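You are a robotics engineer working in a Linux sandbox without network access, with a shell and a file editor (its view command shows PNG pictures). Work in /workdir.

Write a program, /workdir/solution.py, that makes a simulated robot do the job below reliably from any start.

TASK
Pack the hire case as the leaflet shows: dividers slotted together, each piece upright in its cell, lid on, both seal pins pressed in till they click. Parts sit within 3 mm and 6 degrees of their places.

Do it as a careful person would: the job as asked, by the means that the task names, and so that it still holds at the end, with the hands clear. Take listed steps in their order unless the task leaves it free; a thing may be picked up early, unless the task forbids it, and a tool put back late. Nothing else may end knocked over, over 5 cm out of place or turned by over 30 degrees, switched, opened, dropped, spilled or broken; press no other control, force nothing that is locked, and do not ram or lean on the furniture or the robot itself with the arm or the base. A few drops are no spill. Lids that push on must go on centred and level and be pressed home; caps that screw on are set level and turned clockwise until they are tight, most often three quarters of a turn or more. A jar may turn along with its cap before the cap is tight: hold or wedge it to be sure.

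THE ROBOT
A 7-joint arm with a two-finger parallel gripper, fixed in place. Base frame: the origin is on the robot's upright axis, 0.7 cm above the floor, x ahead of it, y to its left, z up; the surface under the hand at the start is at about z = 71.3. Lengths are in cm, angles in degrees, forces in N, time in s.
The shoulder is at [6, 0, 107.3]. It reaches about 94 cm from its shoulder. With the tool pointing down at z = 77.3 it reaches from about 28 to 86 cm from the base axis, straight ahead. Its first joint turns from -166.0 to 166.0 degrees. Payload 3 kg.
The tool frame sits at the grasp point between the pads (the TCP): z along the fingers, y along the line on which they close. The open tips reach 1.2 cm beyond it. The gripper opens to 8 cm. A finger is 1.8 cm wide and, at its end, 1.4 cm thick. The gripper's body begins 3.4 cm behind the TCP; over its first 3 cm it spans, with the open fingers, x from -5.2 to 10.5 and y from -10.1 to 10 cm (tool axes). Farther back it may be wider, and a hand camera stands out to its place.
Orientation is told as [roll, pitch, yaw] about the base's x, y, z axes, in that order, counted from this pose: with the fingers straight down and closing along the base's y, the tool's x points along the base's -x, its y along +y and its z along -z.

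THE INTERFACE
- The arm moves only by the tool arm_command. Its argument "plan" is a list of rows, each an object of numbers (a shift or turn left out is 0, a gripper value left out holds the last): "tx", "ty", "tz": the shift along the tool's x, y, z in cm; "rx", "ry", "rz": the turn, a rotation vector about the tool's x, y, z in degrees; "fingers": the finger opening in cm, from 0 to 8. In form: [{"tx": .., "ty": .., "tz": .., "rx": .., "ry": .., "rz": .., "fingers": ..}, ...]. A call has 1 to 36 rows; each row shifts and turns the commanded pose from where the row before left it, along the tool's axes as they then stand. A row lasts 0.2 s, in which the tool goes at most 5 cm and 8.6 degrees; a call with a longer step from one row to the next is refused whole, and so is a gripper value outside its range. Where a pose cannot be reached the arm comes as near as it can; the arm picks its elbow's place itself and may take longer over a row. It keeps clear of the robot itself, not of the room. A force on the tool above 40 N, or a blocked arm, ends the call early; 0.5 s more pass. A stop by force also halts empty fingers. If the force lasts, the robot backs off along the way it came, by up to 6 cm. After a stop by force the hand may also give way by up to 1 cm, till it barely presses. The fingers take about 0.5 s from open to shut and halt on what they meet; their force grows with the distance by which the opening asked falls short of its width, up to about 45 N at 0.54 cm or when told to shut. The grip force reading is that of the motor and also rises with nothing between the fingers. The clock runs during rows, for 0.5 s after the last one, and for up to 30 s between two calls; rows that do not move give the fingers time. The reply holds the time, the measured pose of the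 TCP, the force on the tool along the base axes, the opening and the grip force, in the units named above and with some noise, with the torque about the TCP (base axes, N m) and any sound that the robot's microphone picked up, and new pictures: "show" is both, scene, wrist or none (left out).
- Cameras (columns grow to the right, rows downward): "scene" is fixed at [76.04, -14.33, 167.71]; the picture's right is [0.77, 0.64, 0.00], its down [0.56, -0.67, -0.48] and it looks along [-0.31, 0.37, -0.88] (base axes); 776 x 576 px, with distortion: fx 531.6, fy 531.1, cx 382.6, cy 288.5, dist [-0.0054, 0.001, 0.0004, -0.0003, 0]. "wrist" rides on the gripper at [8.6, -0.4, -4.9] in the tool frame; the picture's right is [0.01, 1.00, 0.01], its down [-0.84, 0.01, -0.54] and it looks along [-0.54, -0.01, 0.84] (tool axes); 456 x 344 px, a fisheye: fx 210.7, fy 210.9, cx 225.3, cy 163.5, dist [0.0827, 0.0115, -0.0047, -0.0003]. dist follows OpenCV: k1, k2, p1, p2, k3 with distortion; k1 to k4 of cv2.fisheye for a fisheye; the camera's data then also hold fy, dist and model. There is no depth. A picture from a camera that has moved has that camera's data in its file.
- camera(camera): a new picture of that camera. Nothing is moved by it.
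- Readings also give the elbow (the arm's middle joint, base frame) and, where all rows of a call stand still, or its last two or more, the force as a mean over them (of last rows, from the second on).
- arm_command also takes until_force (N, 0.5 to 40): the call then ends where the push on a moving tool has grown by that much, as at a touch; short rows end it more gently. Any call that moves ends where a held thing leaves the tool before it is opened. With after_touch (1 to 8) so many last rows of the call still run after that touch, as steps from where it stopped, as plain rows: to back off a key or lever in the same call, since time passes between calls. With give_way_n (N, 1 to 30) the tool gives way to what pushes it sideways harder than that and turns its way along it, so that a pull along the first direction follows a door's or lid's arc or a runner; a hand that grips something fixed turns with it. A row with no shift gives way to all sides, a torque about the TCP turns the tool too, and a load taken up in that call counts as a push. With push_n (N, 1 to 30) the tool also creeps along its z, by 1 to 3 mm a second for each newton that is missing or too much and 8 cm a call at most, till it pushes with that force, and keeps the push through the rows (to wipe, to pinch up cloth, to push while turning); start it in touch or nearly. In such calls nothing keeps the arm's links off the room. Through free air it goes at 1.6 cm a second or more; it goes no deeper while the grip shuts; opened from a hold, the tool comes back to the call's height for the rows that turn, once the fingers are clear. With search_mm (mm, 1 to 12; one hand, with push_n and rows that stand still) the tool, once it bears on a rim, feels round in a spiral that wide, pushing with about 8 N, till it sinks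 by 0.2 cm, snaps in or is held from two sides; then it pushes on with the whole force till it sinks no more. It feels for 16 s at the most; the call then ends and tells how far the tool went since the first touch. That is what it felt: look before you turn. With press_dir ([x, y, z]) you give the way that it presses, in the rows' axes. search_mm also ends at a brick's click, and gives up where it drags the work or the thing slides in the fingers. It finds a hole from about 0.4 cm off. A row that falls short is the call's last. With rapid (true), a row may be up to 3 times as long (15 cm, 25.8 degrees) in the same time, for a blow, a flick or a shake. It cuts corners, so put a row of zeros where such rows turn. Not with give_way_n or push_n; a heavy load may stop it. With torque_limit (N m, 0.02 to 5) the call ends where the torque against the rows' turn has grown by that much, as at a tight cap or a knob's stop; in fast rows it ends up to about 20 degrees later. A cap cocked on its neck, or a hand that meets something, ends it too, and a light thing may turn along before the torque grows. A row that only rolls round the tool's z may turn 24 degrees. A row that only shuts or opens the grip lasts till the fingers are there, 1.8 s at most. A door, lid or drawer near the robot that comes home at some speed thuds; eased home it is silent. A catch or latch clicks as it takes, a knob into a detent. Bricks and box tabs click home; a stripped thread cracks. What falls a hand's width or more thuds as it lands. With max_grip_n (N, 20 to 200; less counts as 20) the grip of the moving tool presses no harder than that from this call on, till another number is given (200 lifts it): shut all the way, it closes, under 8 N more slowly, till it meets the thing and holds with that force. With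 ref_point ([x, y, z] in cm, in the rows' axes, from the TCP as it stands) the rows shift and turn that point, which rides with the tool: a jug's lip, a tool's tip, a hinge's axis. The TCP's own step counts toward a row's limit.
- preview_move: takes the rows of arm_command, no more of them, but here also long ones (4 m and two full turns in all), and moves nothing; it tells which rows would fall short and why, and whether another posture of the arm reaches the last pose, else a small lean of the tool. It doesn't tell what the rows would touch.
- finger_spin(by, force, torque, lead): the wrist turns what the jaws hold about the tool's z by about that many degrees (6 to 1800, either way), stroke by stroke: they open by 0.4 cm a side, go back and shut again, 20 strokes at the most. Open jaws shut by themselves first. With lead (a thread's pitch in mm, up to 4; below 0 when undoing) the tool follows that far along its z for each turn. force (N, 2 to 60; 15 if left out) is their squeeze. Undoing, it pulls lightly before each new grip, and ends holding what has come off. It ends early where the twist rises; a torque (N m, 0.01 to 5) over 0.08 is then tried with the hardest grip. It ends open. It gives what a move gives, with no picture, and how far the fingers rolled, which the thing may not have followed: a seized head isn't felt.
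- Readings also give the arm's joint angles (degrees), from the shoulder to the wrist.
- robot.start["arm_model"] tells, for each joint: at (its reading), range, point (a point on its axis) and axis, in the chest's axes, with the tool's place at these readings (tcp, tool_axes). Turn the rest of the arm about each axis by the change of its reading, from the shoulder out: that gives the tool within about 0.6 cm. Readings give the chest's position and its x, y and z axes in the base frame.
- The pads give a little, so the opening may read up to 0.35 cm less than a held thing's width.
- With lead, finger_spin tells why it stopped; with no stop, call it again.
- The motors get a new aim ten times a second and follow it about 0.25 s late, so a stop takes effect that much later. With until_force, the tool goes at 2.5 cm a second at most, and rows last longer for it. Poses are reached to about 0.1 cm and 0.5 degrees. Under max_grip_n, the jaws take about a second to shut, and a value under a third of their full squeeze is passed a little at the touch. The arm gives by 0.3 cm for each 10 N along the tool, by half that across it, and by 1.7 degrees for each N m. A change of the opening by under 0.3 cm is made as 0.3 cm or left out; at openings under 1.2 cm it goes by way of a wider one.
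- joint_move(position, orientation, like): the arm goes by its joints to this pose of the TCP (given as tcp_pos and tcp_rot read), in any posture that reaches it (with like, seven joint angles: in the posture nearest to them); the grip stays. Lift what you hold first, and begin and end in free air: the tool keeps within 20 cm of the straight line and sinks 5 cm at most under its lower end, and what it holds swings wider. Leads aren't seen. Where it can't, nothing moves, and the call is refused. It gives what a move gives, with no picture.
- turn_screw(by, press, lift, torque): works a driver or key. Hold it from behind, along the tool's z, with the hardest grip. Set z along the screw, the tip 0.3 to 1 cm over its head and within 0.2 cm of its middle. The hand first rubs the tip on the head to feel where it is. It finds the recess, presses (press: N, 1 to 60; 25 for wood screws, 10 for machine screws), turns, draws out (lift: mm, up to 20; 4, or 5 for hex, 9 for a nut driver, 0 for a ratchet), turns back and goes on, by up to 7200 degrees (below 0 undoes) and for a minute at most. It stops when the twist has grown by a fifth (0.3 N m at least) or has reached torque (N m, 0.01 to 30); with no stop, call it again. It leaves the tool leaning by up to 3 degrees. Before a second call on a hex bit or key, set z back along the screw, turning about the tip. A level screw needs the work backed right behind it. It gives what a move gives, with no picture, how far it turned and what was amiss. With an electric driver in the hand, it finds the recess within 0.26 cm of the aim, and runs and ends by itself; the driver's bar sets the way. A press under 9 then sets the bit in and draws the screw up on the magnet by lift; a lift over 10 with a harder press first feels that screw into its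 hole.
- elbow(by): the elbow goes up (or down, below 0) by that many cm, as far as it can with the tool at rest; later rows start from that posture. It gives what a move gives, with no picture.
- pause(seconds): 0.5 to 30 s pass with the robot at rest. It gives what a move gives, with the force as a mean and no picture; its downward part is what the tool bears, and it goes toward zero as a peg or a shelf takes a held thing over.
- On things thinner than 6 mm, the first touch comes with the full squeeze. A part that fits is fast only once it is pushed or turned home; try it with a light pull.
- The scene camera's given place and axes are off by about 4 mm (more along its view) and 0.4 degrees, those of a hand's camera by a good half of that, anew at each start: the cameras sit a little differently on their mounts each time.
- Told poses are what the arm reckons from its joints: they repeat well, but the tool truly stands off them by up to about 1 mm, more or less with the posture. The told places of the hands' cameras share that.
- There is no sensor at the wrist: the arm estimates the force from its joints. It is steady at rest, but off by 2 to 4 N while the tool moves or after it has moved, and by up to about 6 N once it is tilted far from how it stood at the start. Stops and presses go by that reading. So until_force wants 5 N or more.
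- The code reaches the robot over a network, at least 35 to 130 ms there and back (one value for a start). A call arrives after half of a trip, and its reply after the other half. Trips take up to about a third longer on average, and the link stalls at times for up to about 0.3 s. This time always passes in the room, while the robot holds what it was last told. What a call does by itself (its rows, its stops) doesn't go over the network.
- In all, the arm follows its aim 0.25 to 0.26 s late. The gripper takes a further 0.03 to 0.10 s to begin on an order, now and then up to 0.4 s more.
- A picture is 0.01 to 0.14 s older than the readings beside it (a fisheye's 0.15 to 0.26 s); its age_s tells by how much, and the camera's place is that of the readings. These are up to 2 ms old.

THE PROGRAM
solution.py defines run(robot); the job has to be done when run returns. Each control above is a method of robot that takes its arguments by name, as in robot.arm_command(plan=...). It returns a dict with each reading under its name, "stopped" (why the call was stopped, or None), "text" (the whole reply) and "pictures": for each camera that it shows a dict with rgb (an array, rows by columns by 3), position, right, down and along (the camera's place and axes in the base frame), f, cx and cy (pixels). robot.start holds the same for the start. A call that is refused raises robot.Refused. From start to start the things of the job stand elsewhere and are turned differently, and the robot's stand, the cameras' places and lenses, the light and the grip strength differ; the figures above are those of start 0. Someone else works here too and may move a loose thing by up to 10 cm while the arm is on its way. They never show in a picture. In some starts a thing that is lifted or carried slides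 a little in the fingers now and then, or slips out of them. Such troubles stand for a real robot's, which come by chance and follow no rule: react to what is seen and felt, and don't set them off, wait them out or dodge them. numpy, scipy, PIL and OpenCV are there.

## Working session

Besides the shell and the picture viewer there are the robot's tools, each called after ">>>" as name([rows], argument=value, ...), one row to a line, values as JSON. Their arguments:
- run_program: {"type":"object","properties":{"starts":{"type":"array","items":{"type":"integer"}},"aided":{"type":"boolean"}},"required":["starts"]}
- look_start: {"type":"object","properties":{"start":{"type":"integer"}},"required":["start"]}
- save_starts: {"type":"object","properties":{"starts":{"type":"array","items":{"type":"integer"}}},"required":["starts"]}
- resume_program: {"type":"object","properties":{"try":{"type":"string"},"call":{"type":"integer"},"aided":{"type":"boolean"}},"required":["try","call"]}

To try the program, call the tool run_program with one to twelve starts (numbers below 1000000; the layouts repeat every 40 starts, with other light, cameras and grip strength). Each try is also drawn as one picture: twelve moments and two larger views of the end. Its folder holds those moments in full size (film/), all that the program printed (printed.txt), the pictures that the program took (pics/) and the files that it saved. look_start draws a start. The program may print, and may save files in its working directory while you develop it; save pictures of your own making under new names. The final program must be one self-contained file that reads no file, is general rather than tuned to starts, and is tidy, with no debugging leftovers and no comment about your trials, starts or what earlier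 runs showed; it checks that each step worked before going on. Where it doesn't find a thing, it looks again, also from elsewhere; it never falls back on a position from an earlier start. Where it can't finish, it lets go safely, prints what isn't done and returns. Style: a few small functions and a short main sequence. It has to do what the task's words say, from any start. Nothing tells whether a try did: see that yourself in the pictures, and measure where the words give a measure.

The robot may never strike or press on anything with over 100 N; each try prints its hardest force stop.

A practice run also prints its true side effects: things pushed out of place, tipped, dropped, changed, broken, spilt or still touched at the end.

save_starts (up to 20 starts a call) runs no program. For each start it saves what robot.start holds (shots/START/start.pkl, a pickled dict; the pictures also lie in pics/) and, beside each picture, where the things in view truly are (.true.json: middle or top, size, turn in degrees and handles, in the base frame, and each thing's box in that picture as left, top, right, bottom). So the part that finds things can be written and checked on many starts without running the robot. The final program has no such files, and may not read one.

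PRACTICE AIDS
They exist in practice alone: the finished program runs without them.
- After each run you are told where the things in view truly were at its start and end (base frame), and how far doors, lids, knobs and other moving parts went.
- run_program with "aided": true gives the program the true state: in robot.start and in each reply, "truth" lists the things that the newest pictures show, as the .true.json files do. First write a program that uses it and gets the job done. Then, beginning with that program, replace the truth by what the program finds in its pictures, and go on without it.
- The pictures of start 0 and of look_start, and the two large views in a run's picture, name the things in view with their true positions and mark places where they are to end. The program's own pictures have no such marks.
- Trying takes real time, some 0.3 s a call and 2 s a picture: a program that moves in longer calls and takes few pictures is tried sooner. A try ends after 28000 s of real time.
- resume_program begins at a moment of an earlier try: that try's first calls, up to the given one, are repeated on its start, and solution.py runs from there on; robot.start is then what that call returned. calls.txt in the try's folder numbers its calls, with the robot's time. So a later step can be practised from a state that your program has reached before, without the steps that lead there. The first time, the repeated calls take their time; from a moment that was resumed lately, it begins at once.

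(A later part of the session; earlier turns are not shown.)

View /tmp/m0.png

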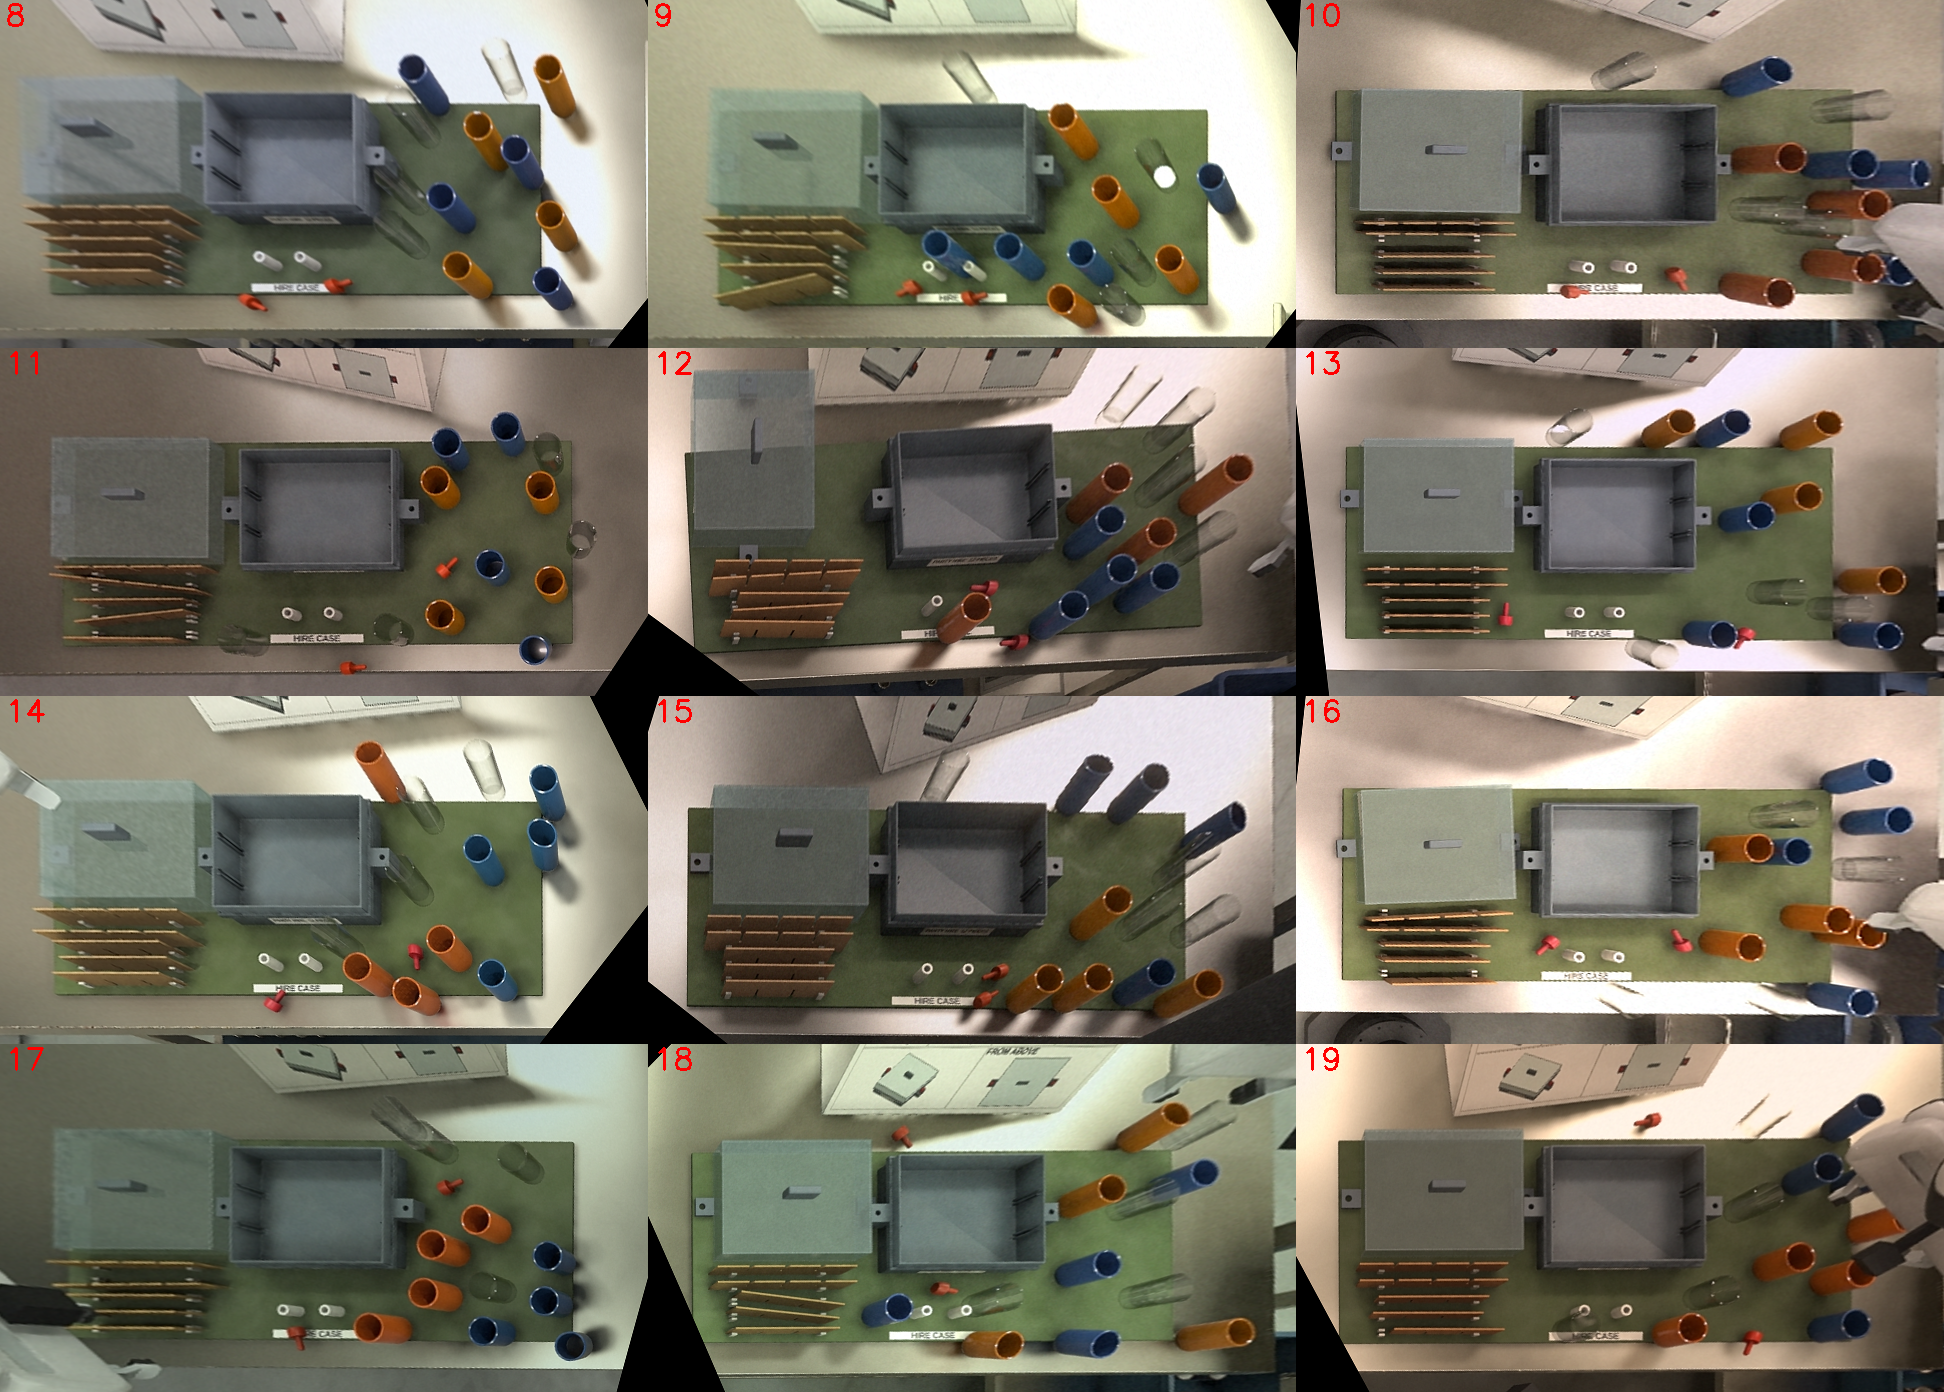

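View /tmp/m1.png

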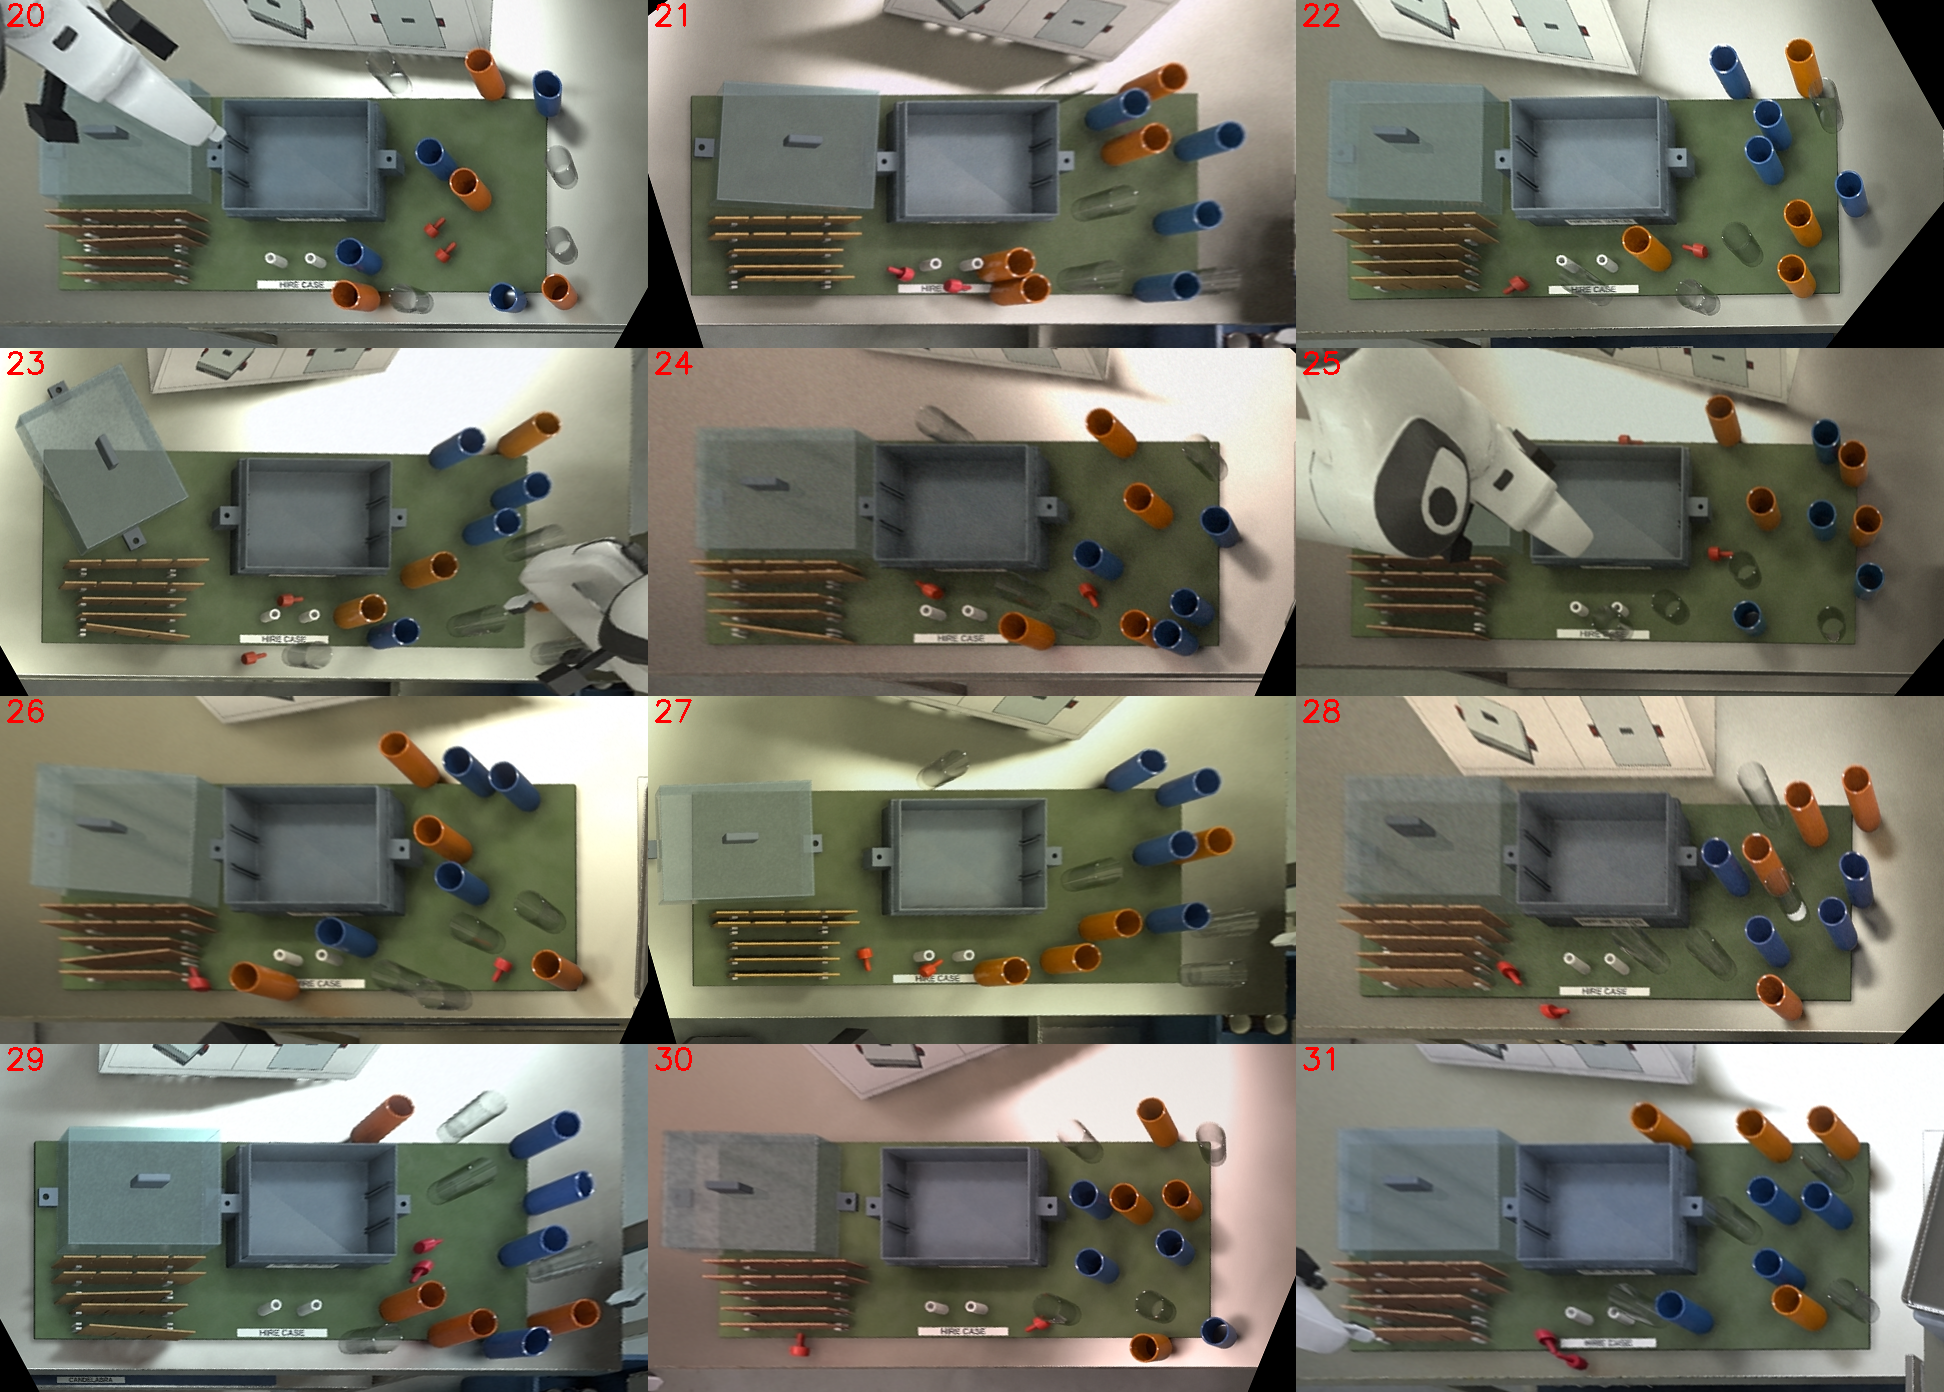

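View /tmp/m2.png

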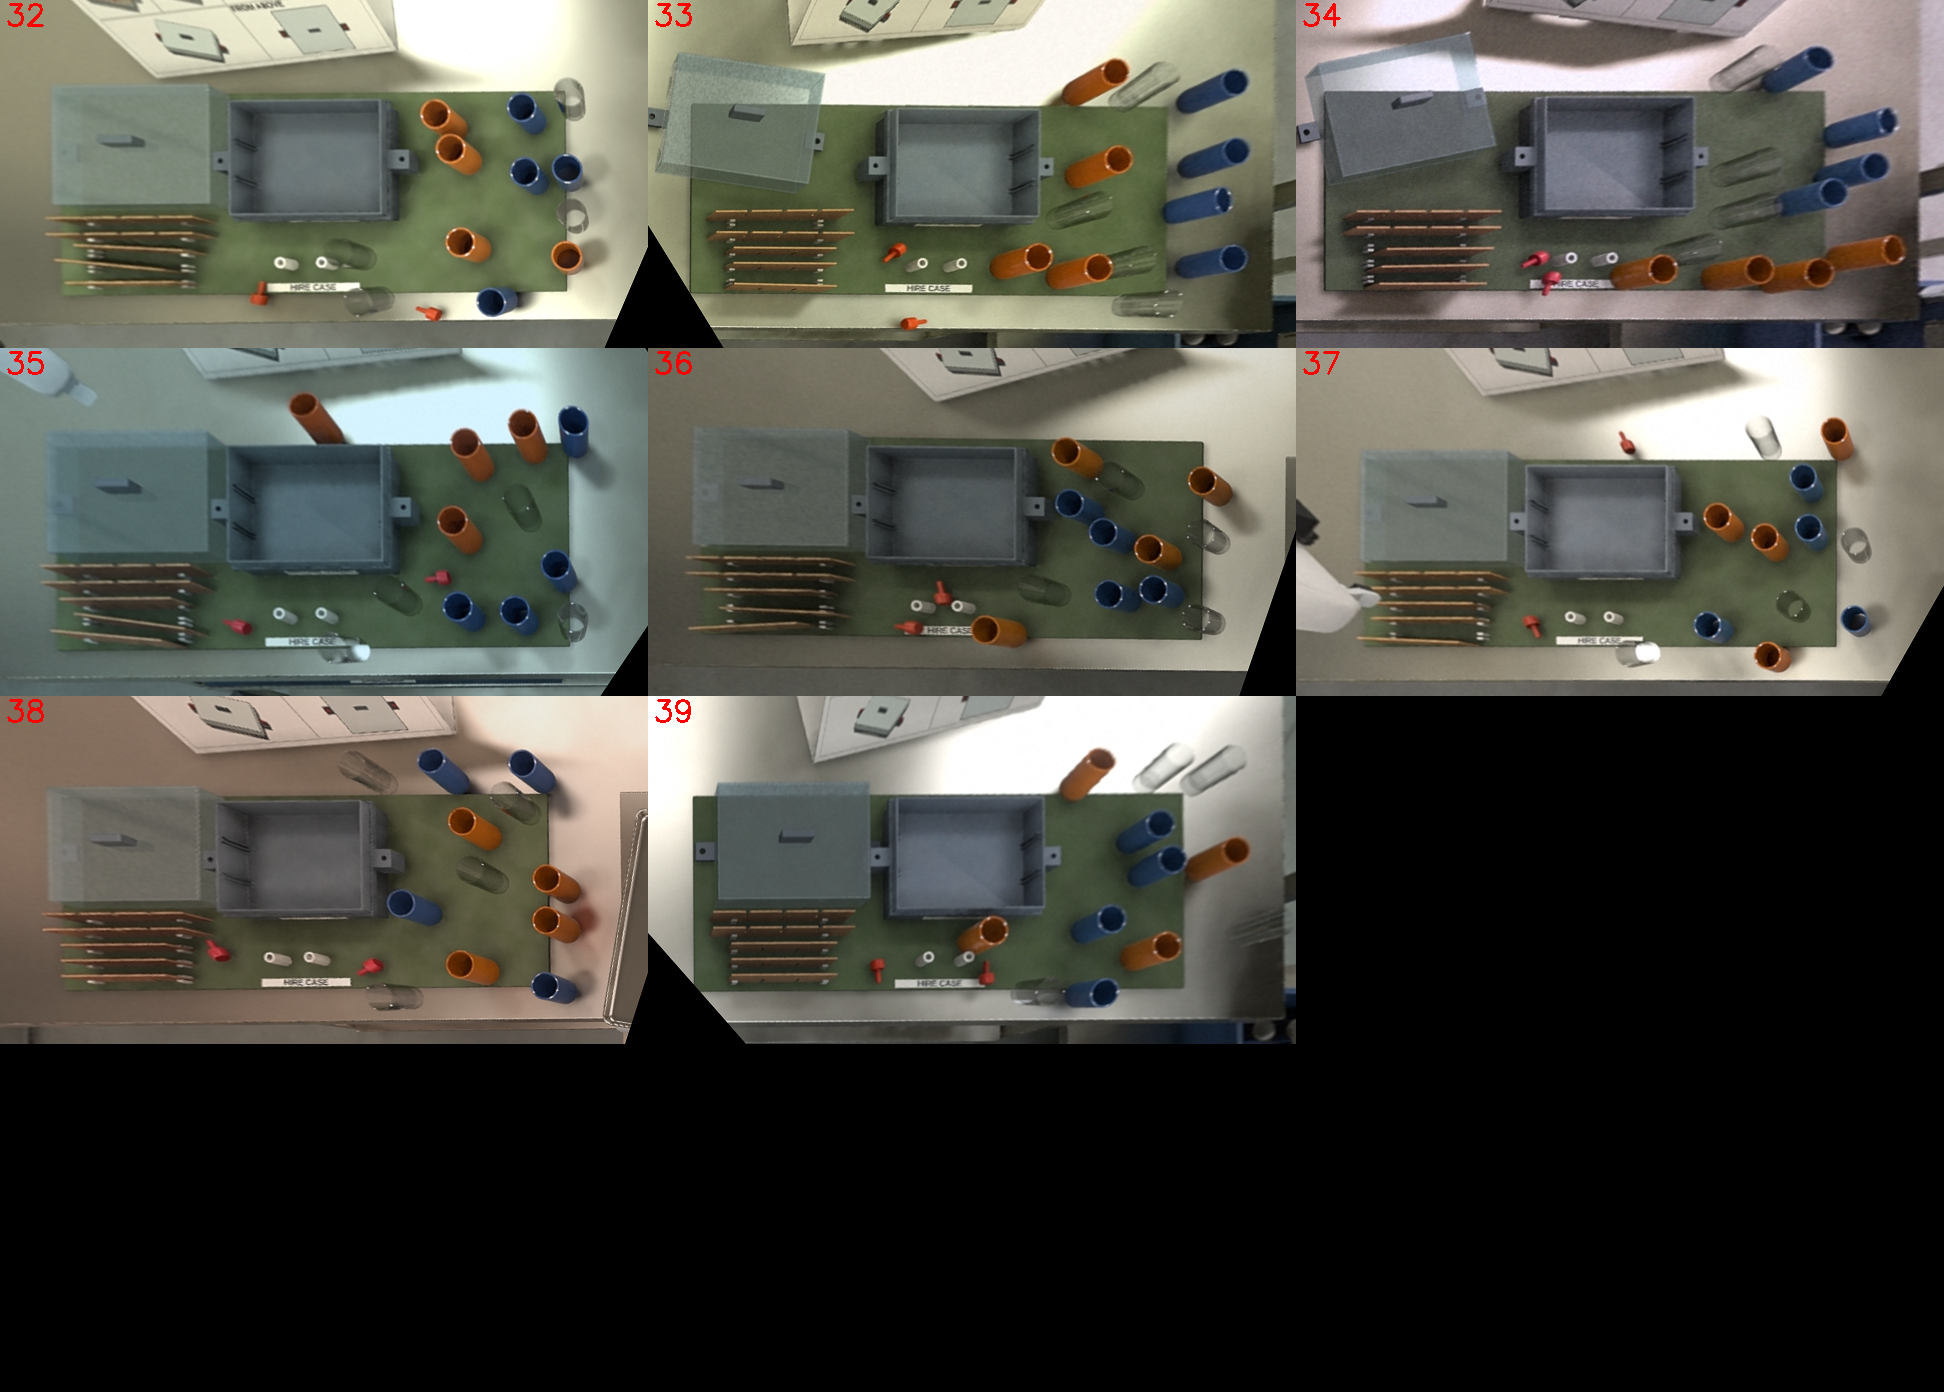

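```bash
cd /workdir
cat > dev/lib0.py <<'E'
import numpy as np, pickle, cv2
from scipy.spatial.transform import Rotation as Rot
DOWN=np.diag([-1.,1,-1])
def rot(axis,deg): return Rot.from_rotvec(np.radians(deg)*np.asarray(axis,float)).as_matrix()
def ori(yaw,pitch=0,roll=0): return Rot.from_euler('xyz',[roll,pitch,yaw],degrees=True).as_matrix()@DOWN
class Arm:
    def __init__(s,robot):
        s.r=robot; s.log=[]; s.take(robot.start)
    def take(s,o):
        s.o=o; s.p=np.array(o['tcp_pos']); s.R=Rot.from_euler('xyz',o['tcp_rot'],degrees=True).as_matrix()@DOWN
        if o.get('pictures'): s.log.append(o)
        return o
    def move(s,p=None,R=None,fingers=None,step=4.5,hold=0,**kw):
        p=s.p if p is None else np.asarray(p,float); R=s.R if R is None else R
        rv=Rot.from_matrix(s.R.T@R).as_rotvec(degrees=True)
        n=int(max(1,np.ceil(np.linalg.norm(p-s.p)/step),np.ceil(np.linalg.norm(rv)/8)))
        rows=[];Rc=s.R
        for i in range(n):
            t=Rc.T@(p-s.p)/n
            row=dict(zip(['tx','ty','tz','rx','ry','rz'],map(float,[*t,*(rv/n)])))
            if fingers is not None: row['fingers']=fingers
            rows.append(row); Rc=Rc@Rot.from_rotvec(rv/n,degrees=True).as_matrix()
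        rows+=[{'tx':0}]*hold
        o=s.take(s.r.arm_command(plan=rows,**kw))
        print('mv',o['clock'],np.round(p,2),'err',np.round(s.p-p,2),np.round(Rot.from_matrix(s.R@R.T).as_rotvec(degrees=True),1),'F',o['ft_force'],'w',o['width'],o['grasp_force'],o['stopped'],o['joint angles'])
        return o
    def save(s):
        pickle.dump(s.log,open('log.pkl','wb'))
E
cat dev/lib0.py > solution.py; cat >> solution.py <<'E'
def run(robot):
    a=Arm(robot)
    d=[t for t in robot.start['truth'] if 'divider' in t['name']] if isinstance(robot.start['truth'],list) else print(robot.start['truth'])
    ang=np.median([t['yaw']%180 for t in d]); al=np.radians(ang)
    c=np.mean([t['centre'] for t in d],0); c[2]=d[0]['foot_top_z'][0]
    u=-np.array([np.cos(al),np.sin(al),0]); v=np.cross([0,0,1],u); z=np.array([0,0,1])
    y0=ang-90
    def view(U,V,H,yaw,pitch,show='wrist'):
        R=ori(y0+yaw,pitch)
        o=a.move(c+U*u+V*v+H*z-R@[8.6,-.4,-4.9],R,hold=1,show=show)
        for t in o['truth']:
            if t['name'] not in ('long divider','short divider','shot glass','votive glass','sauce pot'): print(t)
        return o
    view(0,0,25,0,20)
    view(0,-10,14,0,0,'both')
    view(0,15,25,0,20)
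    view(31,15,25,0,20)
    view(31,15,15,90,0,'both')
    view(25,15,17,90,10)
    view(36,15,17,-90,10)
    view(31,15,15,-90,0,'both')
    view(42,-5,17,0,10)
    o=view(60,10,28,0,20)
    print(o['text'])
    print(robot.preview_move(plan=[{'tx':-60}]))
    a.save()
E
```

```text
(no output)
```

>>> run_program(starts=[0], aided=true)

```text
start 0: the program ran to its end; ended at 24 s after 11 calls; force stops 0; side effects: none; picture: runs/004_start0/film.png
truly, at the start (base frame, cm): long divider middle [15.4, 44.8, 73.8], turned 135.0 degrees; long divider middle [17.2, 46.6, 73.8], turned 135.0 degrees; short divider middle [10.0, 39.5, 73.8], turned 135.0 degrees; short divider middle [12.3, 39.4, 73.8], turned 135.0 degrees; short divider middle [13.6, 43.1, 73.8], turned 135.0 degrees; shot glass middle [24.2, 20.6, 74.5], turned -178.0 degrees; shot glass middle [32.1, 12.3, 74.5], turned 31.0 degrees; shot glass middle [72.3, 13.3, 74.8], turned 153.0 degrees; shot glass middle [62.0, 34.0, 74.5], turned 35.0 degrees; votive glass middle [58.7, -12.7, 74.1], turned -154.0 degrees; votive glass middle [76.4, 5.2, 74.1], turned -153.0 degrees; votive glass middle [65.1, 25.0, 74.7], turned -31.0 degrees; votive glass middle [47.6, 8.6, 74.7], turned 37.0 degrees; sauce pot middle [51.0, -1.2, 74.6], turned 104.0 degrees; sauce pot middle [62.8, -6.5, 74.3], turned 109.0 degrees; sauce pot middle [59.1, 12.3, 74.6], turned 93.0 degrees
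truly, at the end (base frame, cm): long divider middle [15.4, 44.8, 73.8], turned 135.0 degrees; long divider middle [17.2, 46.6, 73.8], turned 135.0 degrees; short divider middle [10.0, 39.5, 73.8], turned 135.0 degrees; short divider middle [12.3, 39.4, 73.8], turned 135.0 degrees; short divider middle [13.6, 43.1, 73.8], turned 135.0 degrees; shot glass middle [24.2, 20.6, 74.5], turned -178.0 degrees; shot glass middle [32.1, 12.3, 74.5], turned 31.0 degrees; shot glass middle [72.3, 13.3, 74.8], turned 153.0 degrees; shot glass middle [62.0, 34.0, 74.5], turned 35.0 degrees; votive glass middle [58.7, -12.7, 74.1], turned -154.0 degrees; votive glass middle [76.4, 5.2, 74.1], turned -153.0 degrees; votive glass middle [65.1, 25.0, 74.7], turned -31.0 degrees; votive glass middle [47.6, 8.6, 74.7], turned 37.0 degrees; sauce pot middle [51.0, -1.2, 74.6], turned 104.0 degrees; sauce pot middle [62.8, -6.5, 74.3], turned 109.0 degrees; sauce pot middle [59.1, 12.3, 74.6], turned 93.0 degrees
0, 0.0], [0.0, 0.0, 1.0]]
{'stopped': None, 'text': 'would fall short: row 1 (row 1: the arm is stretched; short by 45.9 cm and 0.0 degrees; no clear posture reaches the last pose from here)', 'would fall short': 'row 1 (row 1: the arm is stretched; short by 45.9 cm and 0.0 degrees; no clear posture reaches the last pose from here)', 'truth': [{'name': 'long divider', 'centre': [15.4, 44.8, 73.8], 'size': [22.6, 0.3, 3.7], 'yaw': 135.0, 'tilt': 0, 'foot_top_z': [71.9, 75.6]}, {'name': 'long divider', 'centre': [17.2, 46.6, 73.8], 'size': [22.6, 0.3, 3.7], 'yaw': 135.0, 'tilt': 0, 'foot_top_z': [71.9, 75.6]}, {'name': 'short divider', 'centre': [10.0, 39.5, 73.8], 'size': [16.8, 0.3, 3.7], 'yaw': 135.0, 'tilt': 0, 'foot_top_z': [71.9, 75.6]}, {'name': 'short divider', 'centre': [12.3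, 39.4, 73.8], 'size': [16.8, 0.3, 3.7], 'yaw': 135.0, 'tilt': 0, 'foot_top_z': [71.9, 75.6]}, {'name': 'short divider', 'centre': [13.6, 43.1, 73.8], 'size': [16.8, 0.3, 3.7], 'yaw': 135.0, 'tilt': 0, 'foot_top_z': [71.9, 75.6]}, {'name': 'shot glass', 'centre': [24.2, 20.6, 74.5], 'size': [4.5, 4.5, 5.8], 'yaw': -178.0, 'tilt': 10, 'foot_top_z': [71.1, 77.9]}, {'name': 'shot glass', 'centre': [32.1, 12.3, 74.5], 'size': [4.5, 4.5, 5.8], 'yaw': 31.0, 'tilt': 10, 'foot_top_z': [71.2, 77.8]}, {'name': 'shot glass', 'centre': [72.3, 13.3, 74.8], 'size': [4.5, 4.5, 5.8], 'yaw': 153.0, 'tilt': 0, 'foot_top_z': [71.9, 77.7]}, {'name': 'shot glass', 'centre': [62.0, 34.0, 74.5], 'size': [4.5, 4.5, 5.8], 'yaw': 35.0, 'tilt': 10, 'foot_top_z': [71.2, 77.8]}, {'name': 'votive glass', 'centre': [58.7, -12.7, 74.1], 'size': [4.5, 4.5, 5.6], 'yaw': -154.0, 'tilt': 0, 'foot_top_z': [71.3, 76.9]}, {'name': 'votive glass', 'centre': [76.4, 5.2, 74.1], 'size': [4.5, 4.5, 5.6], 'yaw': -153.0, 'tilt': 0, 'foot_top_z': [71.3, 76.9]}, {'name': 'votive glass', 'centre': [65.1, 25.0, 74.7], 'size': [4.5, 4.5, 5.6], 'yaw': -31.0, 'tilt': 0, 'foot_top_z': [71.9, 77.5]}, {'name': 'votive glass', 'centre': [47.6, 8.6, 74.7], 'size': [4.5, 4.5, 5.6], 'yaw': 37.0, 'tilt': 0, 'foot_top_z': [71.9, 77.5]}, {'name': 'sauce pot', 'centre': [51.0, -1.2, 74.6], 'size': [4.5, 4.5, 5.4], 'yaw': 104.0, 'tilt': 0, 'foot_top_z': [71.9, 77.3]}, {'name': 'sauce pot', 'centre': [62.8, -6.5, 74.3], 'size': [4.5, 4.5, 5.4], 'yaw': 109.0, 'tilt': 10, 'foot_top_z': [71.2, 77.5]}, {'name': 'sauce pot', 'centre': [59.1, 12.3, 74.6], 'size': [4.5, 4.5, 5.4], 'yaw': 93.0, 'tilt': 0, 'foot_top_z': [71.9, 77.3]}], 'pictures': {}}
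```

```bash
cd /workdir/runs/004_start0; ls . pics film; cut -c1-260 printed.txt | head -40; head -c 600 calls.txt; python3 -c "
import cv2,numpy as np,glob
f=sorted(glob.glob('pics/*wrist.png'))
print(f)
ims=[cv2.resize(cv2.imread(x),None,fx=2,fy=2,interpolation=cv2.INTER_CUBIC) for x in f][-10:]
cv2.imwrite('/tmp/a.png',np.vstack([np.hstack(ims[0:2]),np.hstack(ims[2:4])]))
cv2.imwrite('/tmp/b.png',np.vstack([np.hstack(ims[4:6]),np.hstack(ims[8:10])]))
"
```

```text
.:
calls.txt
film
film.png
log.pkl
pics
printed.txt
solution.py

film:
00_0s.png
01_4s.png
02_4s.png
03_11s.png
04_11s.png
05_17s.png
06_17s.png
07_19s.png
08_19s.png
09_24s.png
10_24s.png
11_24s.png

pics:
000_scene.json
000_scene.png
000_wrist.json
000_wrist.png
001_wrist.json
001_wrist.png
002_scene.json
002_scene.png
002_wrist.json
002_wrist.png
003_wrist.json
003_wrist.png
004_wrist.json
004_wrist.png
005_scene.json
005_scene.png
005_wrist.json
005_wrist.png
006_wrist.json
006_wrist.png
007_wrist.json
007_wrist.png
009_scene.json
009_scene.png
009_wrist.json
009_wrist.png
010_wrist.json
010_wrist.png
011_wrist.json
011_wrist.png
mv 2.2 [17.95 47.49 89.35] err [-0.01 -0.03 -0.02] [0.3 0.1 0.1] F [0.6, -1.3, 1.3] w 8.0 0.0 None [77.7, 14.5, -4.9, 125.8, 12.5, 58.1, 19.4]
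mv 3.5 [12.43 41.97 81.  ] err [ 0.01 -0.01  0.02] [-0.4 -0.1 -0.3] F [1.8, 1.4, 0.7] w 8.0 0.0 None [86.2, 12.8, -4.3, 150.9, 2.7, 16.7, 34.7]
mv 5.5 [28.55 58.1  89.35] err [-0.   -0.01  0.02] [-0.1  0.1  0.1] F [0.5, -0.8, 1.5] w 8.0 0.0 None [71.1, 35.5, -5.3, 91.7, 10.7, 72.2, 16.1]
mv 7.8 [50.47 36.18 89.35] err [-0.    0.07 -0.01] [ 0.4 -0.1  0.2] F [-0.1, 0.4, 1.8] w 8.0 0.0 None [53.2, 28.6, -15.1, 104.4, 5.5, 67.6, -9.5]
mv 10.9 [39.86 37.16 82.  ] err [0.07 0.01 0.03] [-0.2 -0.1 -0.2] F [1.9, 1.5, 1.4] w 8.0 0.1 None [45.2, 19.4, 2.2, 136.4, -2.4, 24.4, -85.4]
mv 12.1 [36.31 40.71 82.58] err [-0.04 -0.02 -0.02] [ 0.1 -0.2 -0.1] F [0.2, -0.4, 2.1] w 8.0 0.1 None [61.6, 19.7, -6.8, 134.2, -16.0, 28.8, -65.6]
mv 17.4 [55.43 22.73 82.58] err [ 0.13  0.07 -0.07] [0.2 0.4 0.2] F [0.2, 0.9, 0.4] w 8.0 0.1 None [51.6, 28.3, -28.2, 123.0, 35.8, 41.2, 41.4]
mv 18.6 [52.59 25.57 82.  ] err [-0.04  0.04  0.05] [-0.1 -0.4  0.1] F [0.8, 1.1, -0.3] w 8.0 0.0 None [63.4, 27.0, -32.1, 129.7, 28.5, 29.7, 53.9]
mv 21.7 [44.97 15.12 82.58] err [-0.01  0.04  0.01] [-0.2  0.2  0.1] F [1.4, 0.6, -0.1] w 8.0 0.1 None [49.9, 12.4, -26.3, 146.3, 3.3, 32.2, -24.3]
mv 23.7 [67.44 12.14 92.35] err [-0.   -0.13 -0.01] [ 0.  -0.  -0.1] F [-1.1, 0.4, 2.0] w 8.0 0.1 None [36.7, 35.7, -27.8, 92.3, 5.1, 72.4, -36.0]
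clock: 23.7
tcp_pos: [67.44, 12.01, 92.34]
tcp_rot: [0.0, 20.0, 44.9]
ft_force: [-1.1, 0.4, 2.0]
wrist_torque: [0.09, -0.17, 0.08]
width: 8.0
grasp_force: 0.1
joint angles: [36.7, 35.7, -27.8, 92.3, 5.1, 72.4, -36.0]
elbow: [27.8, 11.5, 128.7]
joints allow a turn about the tool's z of: [180.0, -190.0]
chest position: [0.01, 0.01, 107.29]
chest axes: [[1.0, -0.0001, 0.0], [0.0001, 1.0, 0.0], [0.0, 0.0, 1.0]]
{'stopped': None, 'text': 'would fall short: row 1 (row 1: the arm is stretched; short by 45.9 cm and 0.0 degrees; no clear posture reaches the last pose from here)', 'would fall short': 'row 1 (row 1: the arm is stretched; short by 45.9 cm and 0.0 degrees; no
1 2.2 s arm_command
2 3.5 s arm_command
3 5.5 s arm_command
4 7.8 s arm_command
5 10.9 s arm_command
6 12.1 s arm_command
7 17.4 s arm_command
8 18.6 s arm_command
9 21.7 s arm_command
10 23.7 s arm_command
11 23.7 s preview_move
['pics/000_wrist.png', 'pics/001_wrist.png', 'pics/002_wrist.png', 'pics/003_wrist.png', 'pics/004_wrist.png', 'pics/005_wrist.png', 'pics/006_wrist.png', 'pics/007_wrist.png', 'pics/009_wrist.png', 'pics/010_wrist.png', 'pics/011_wrist.png']
```

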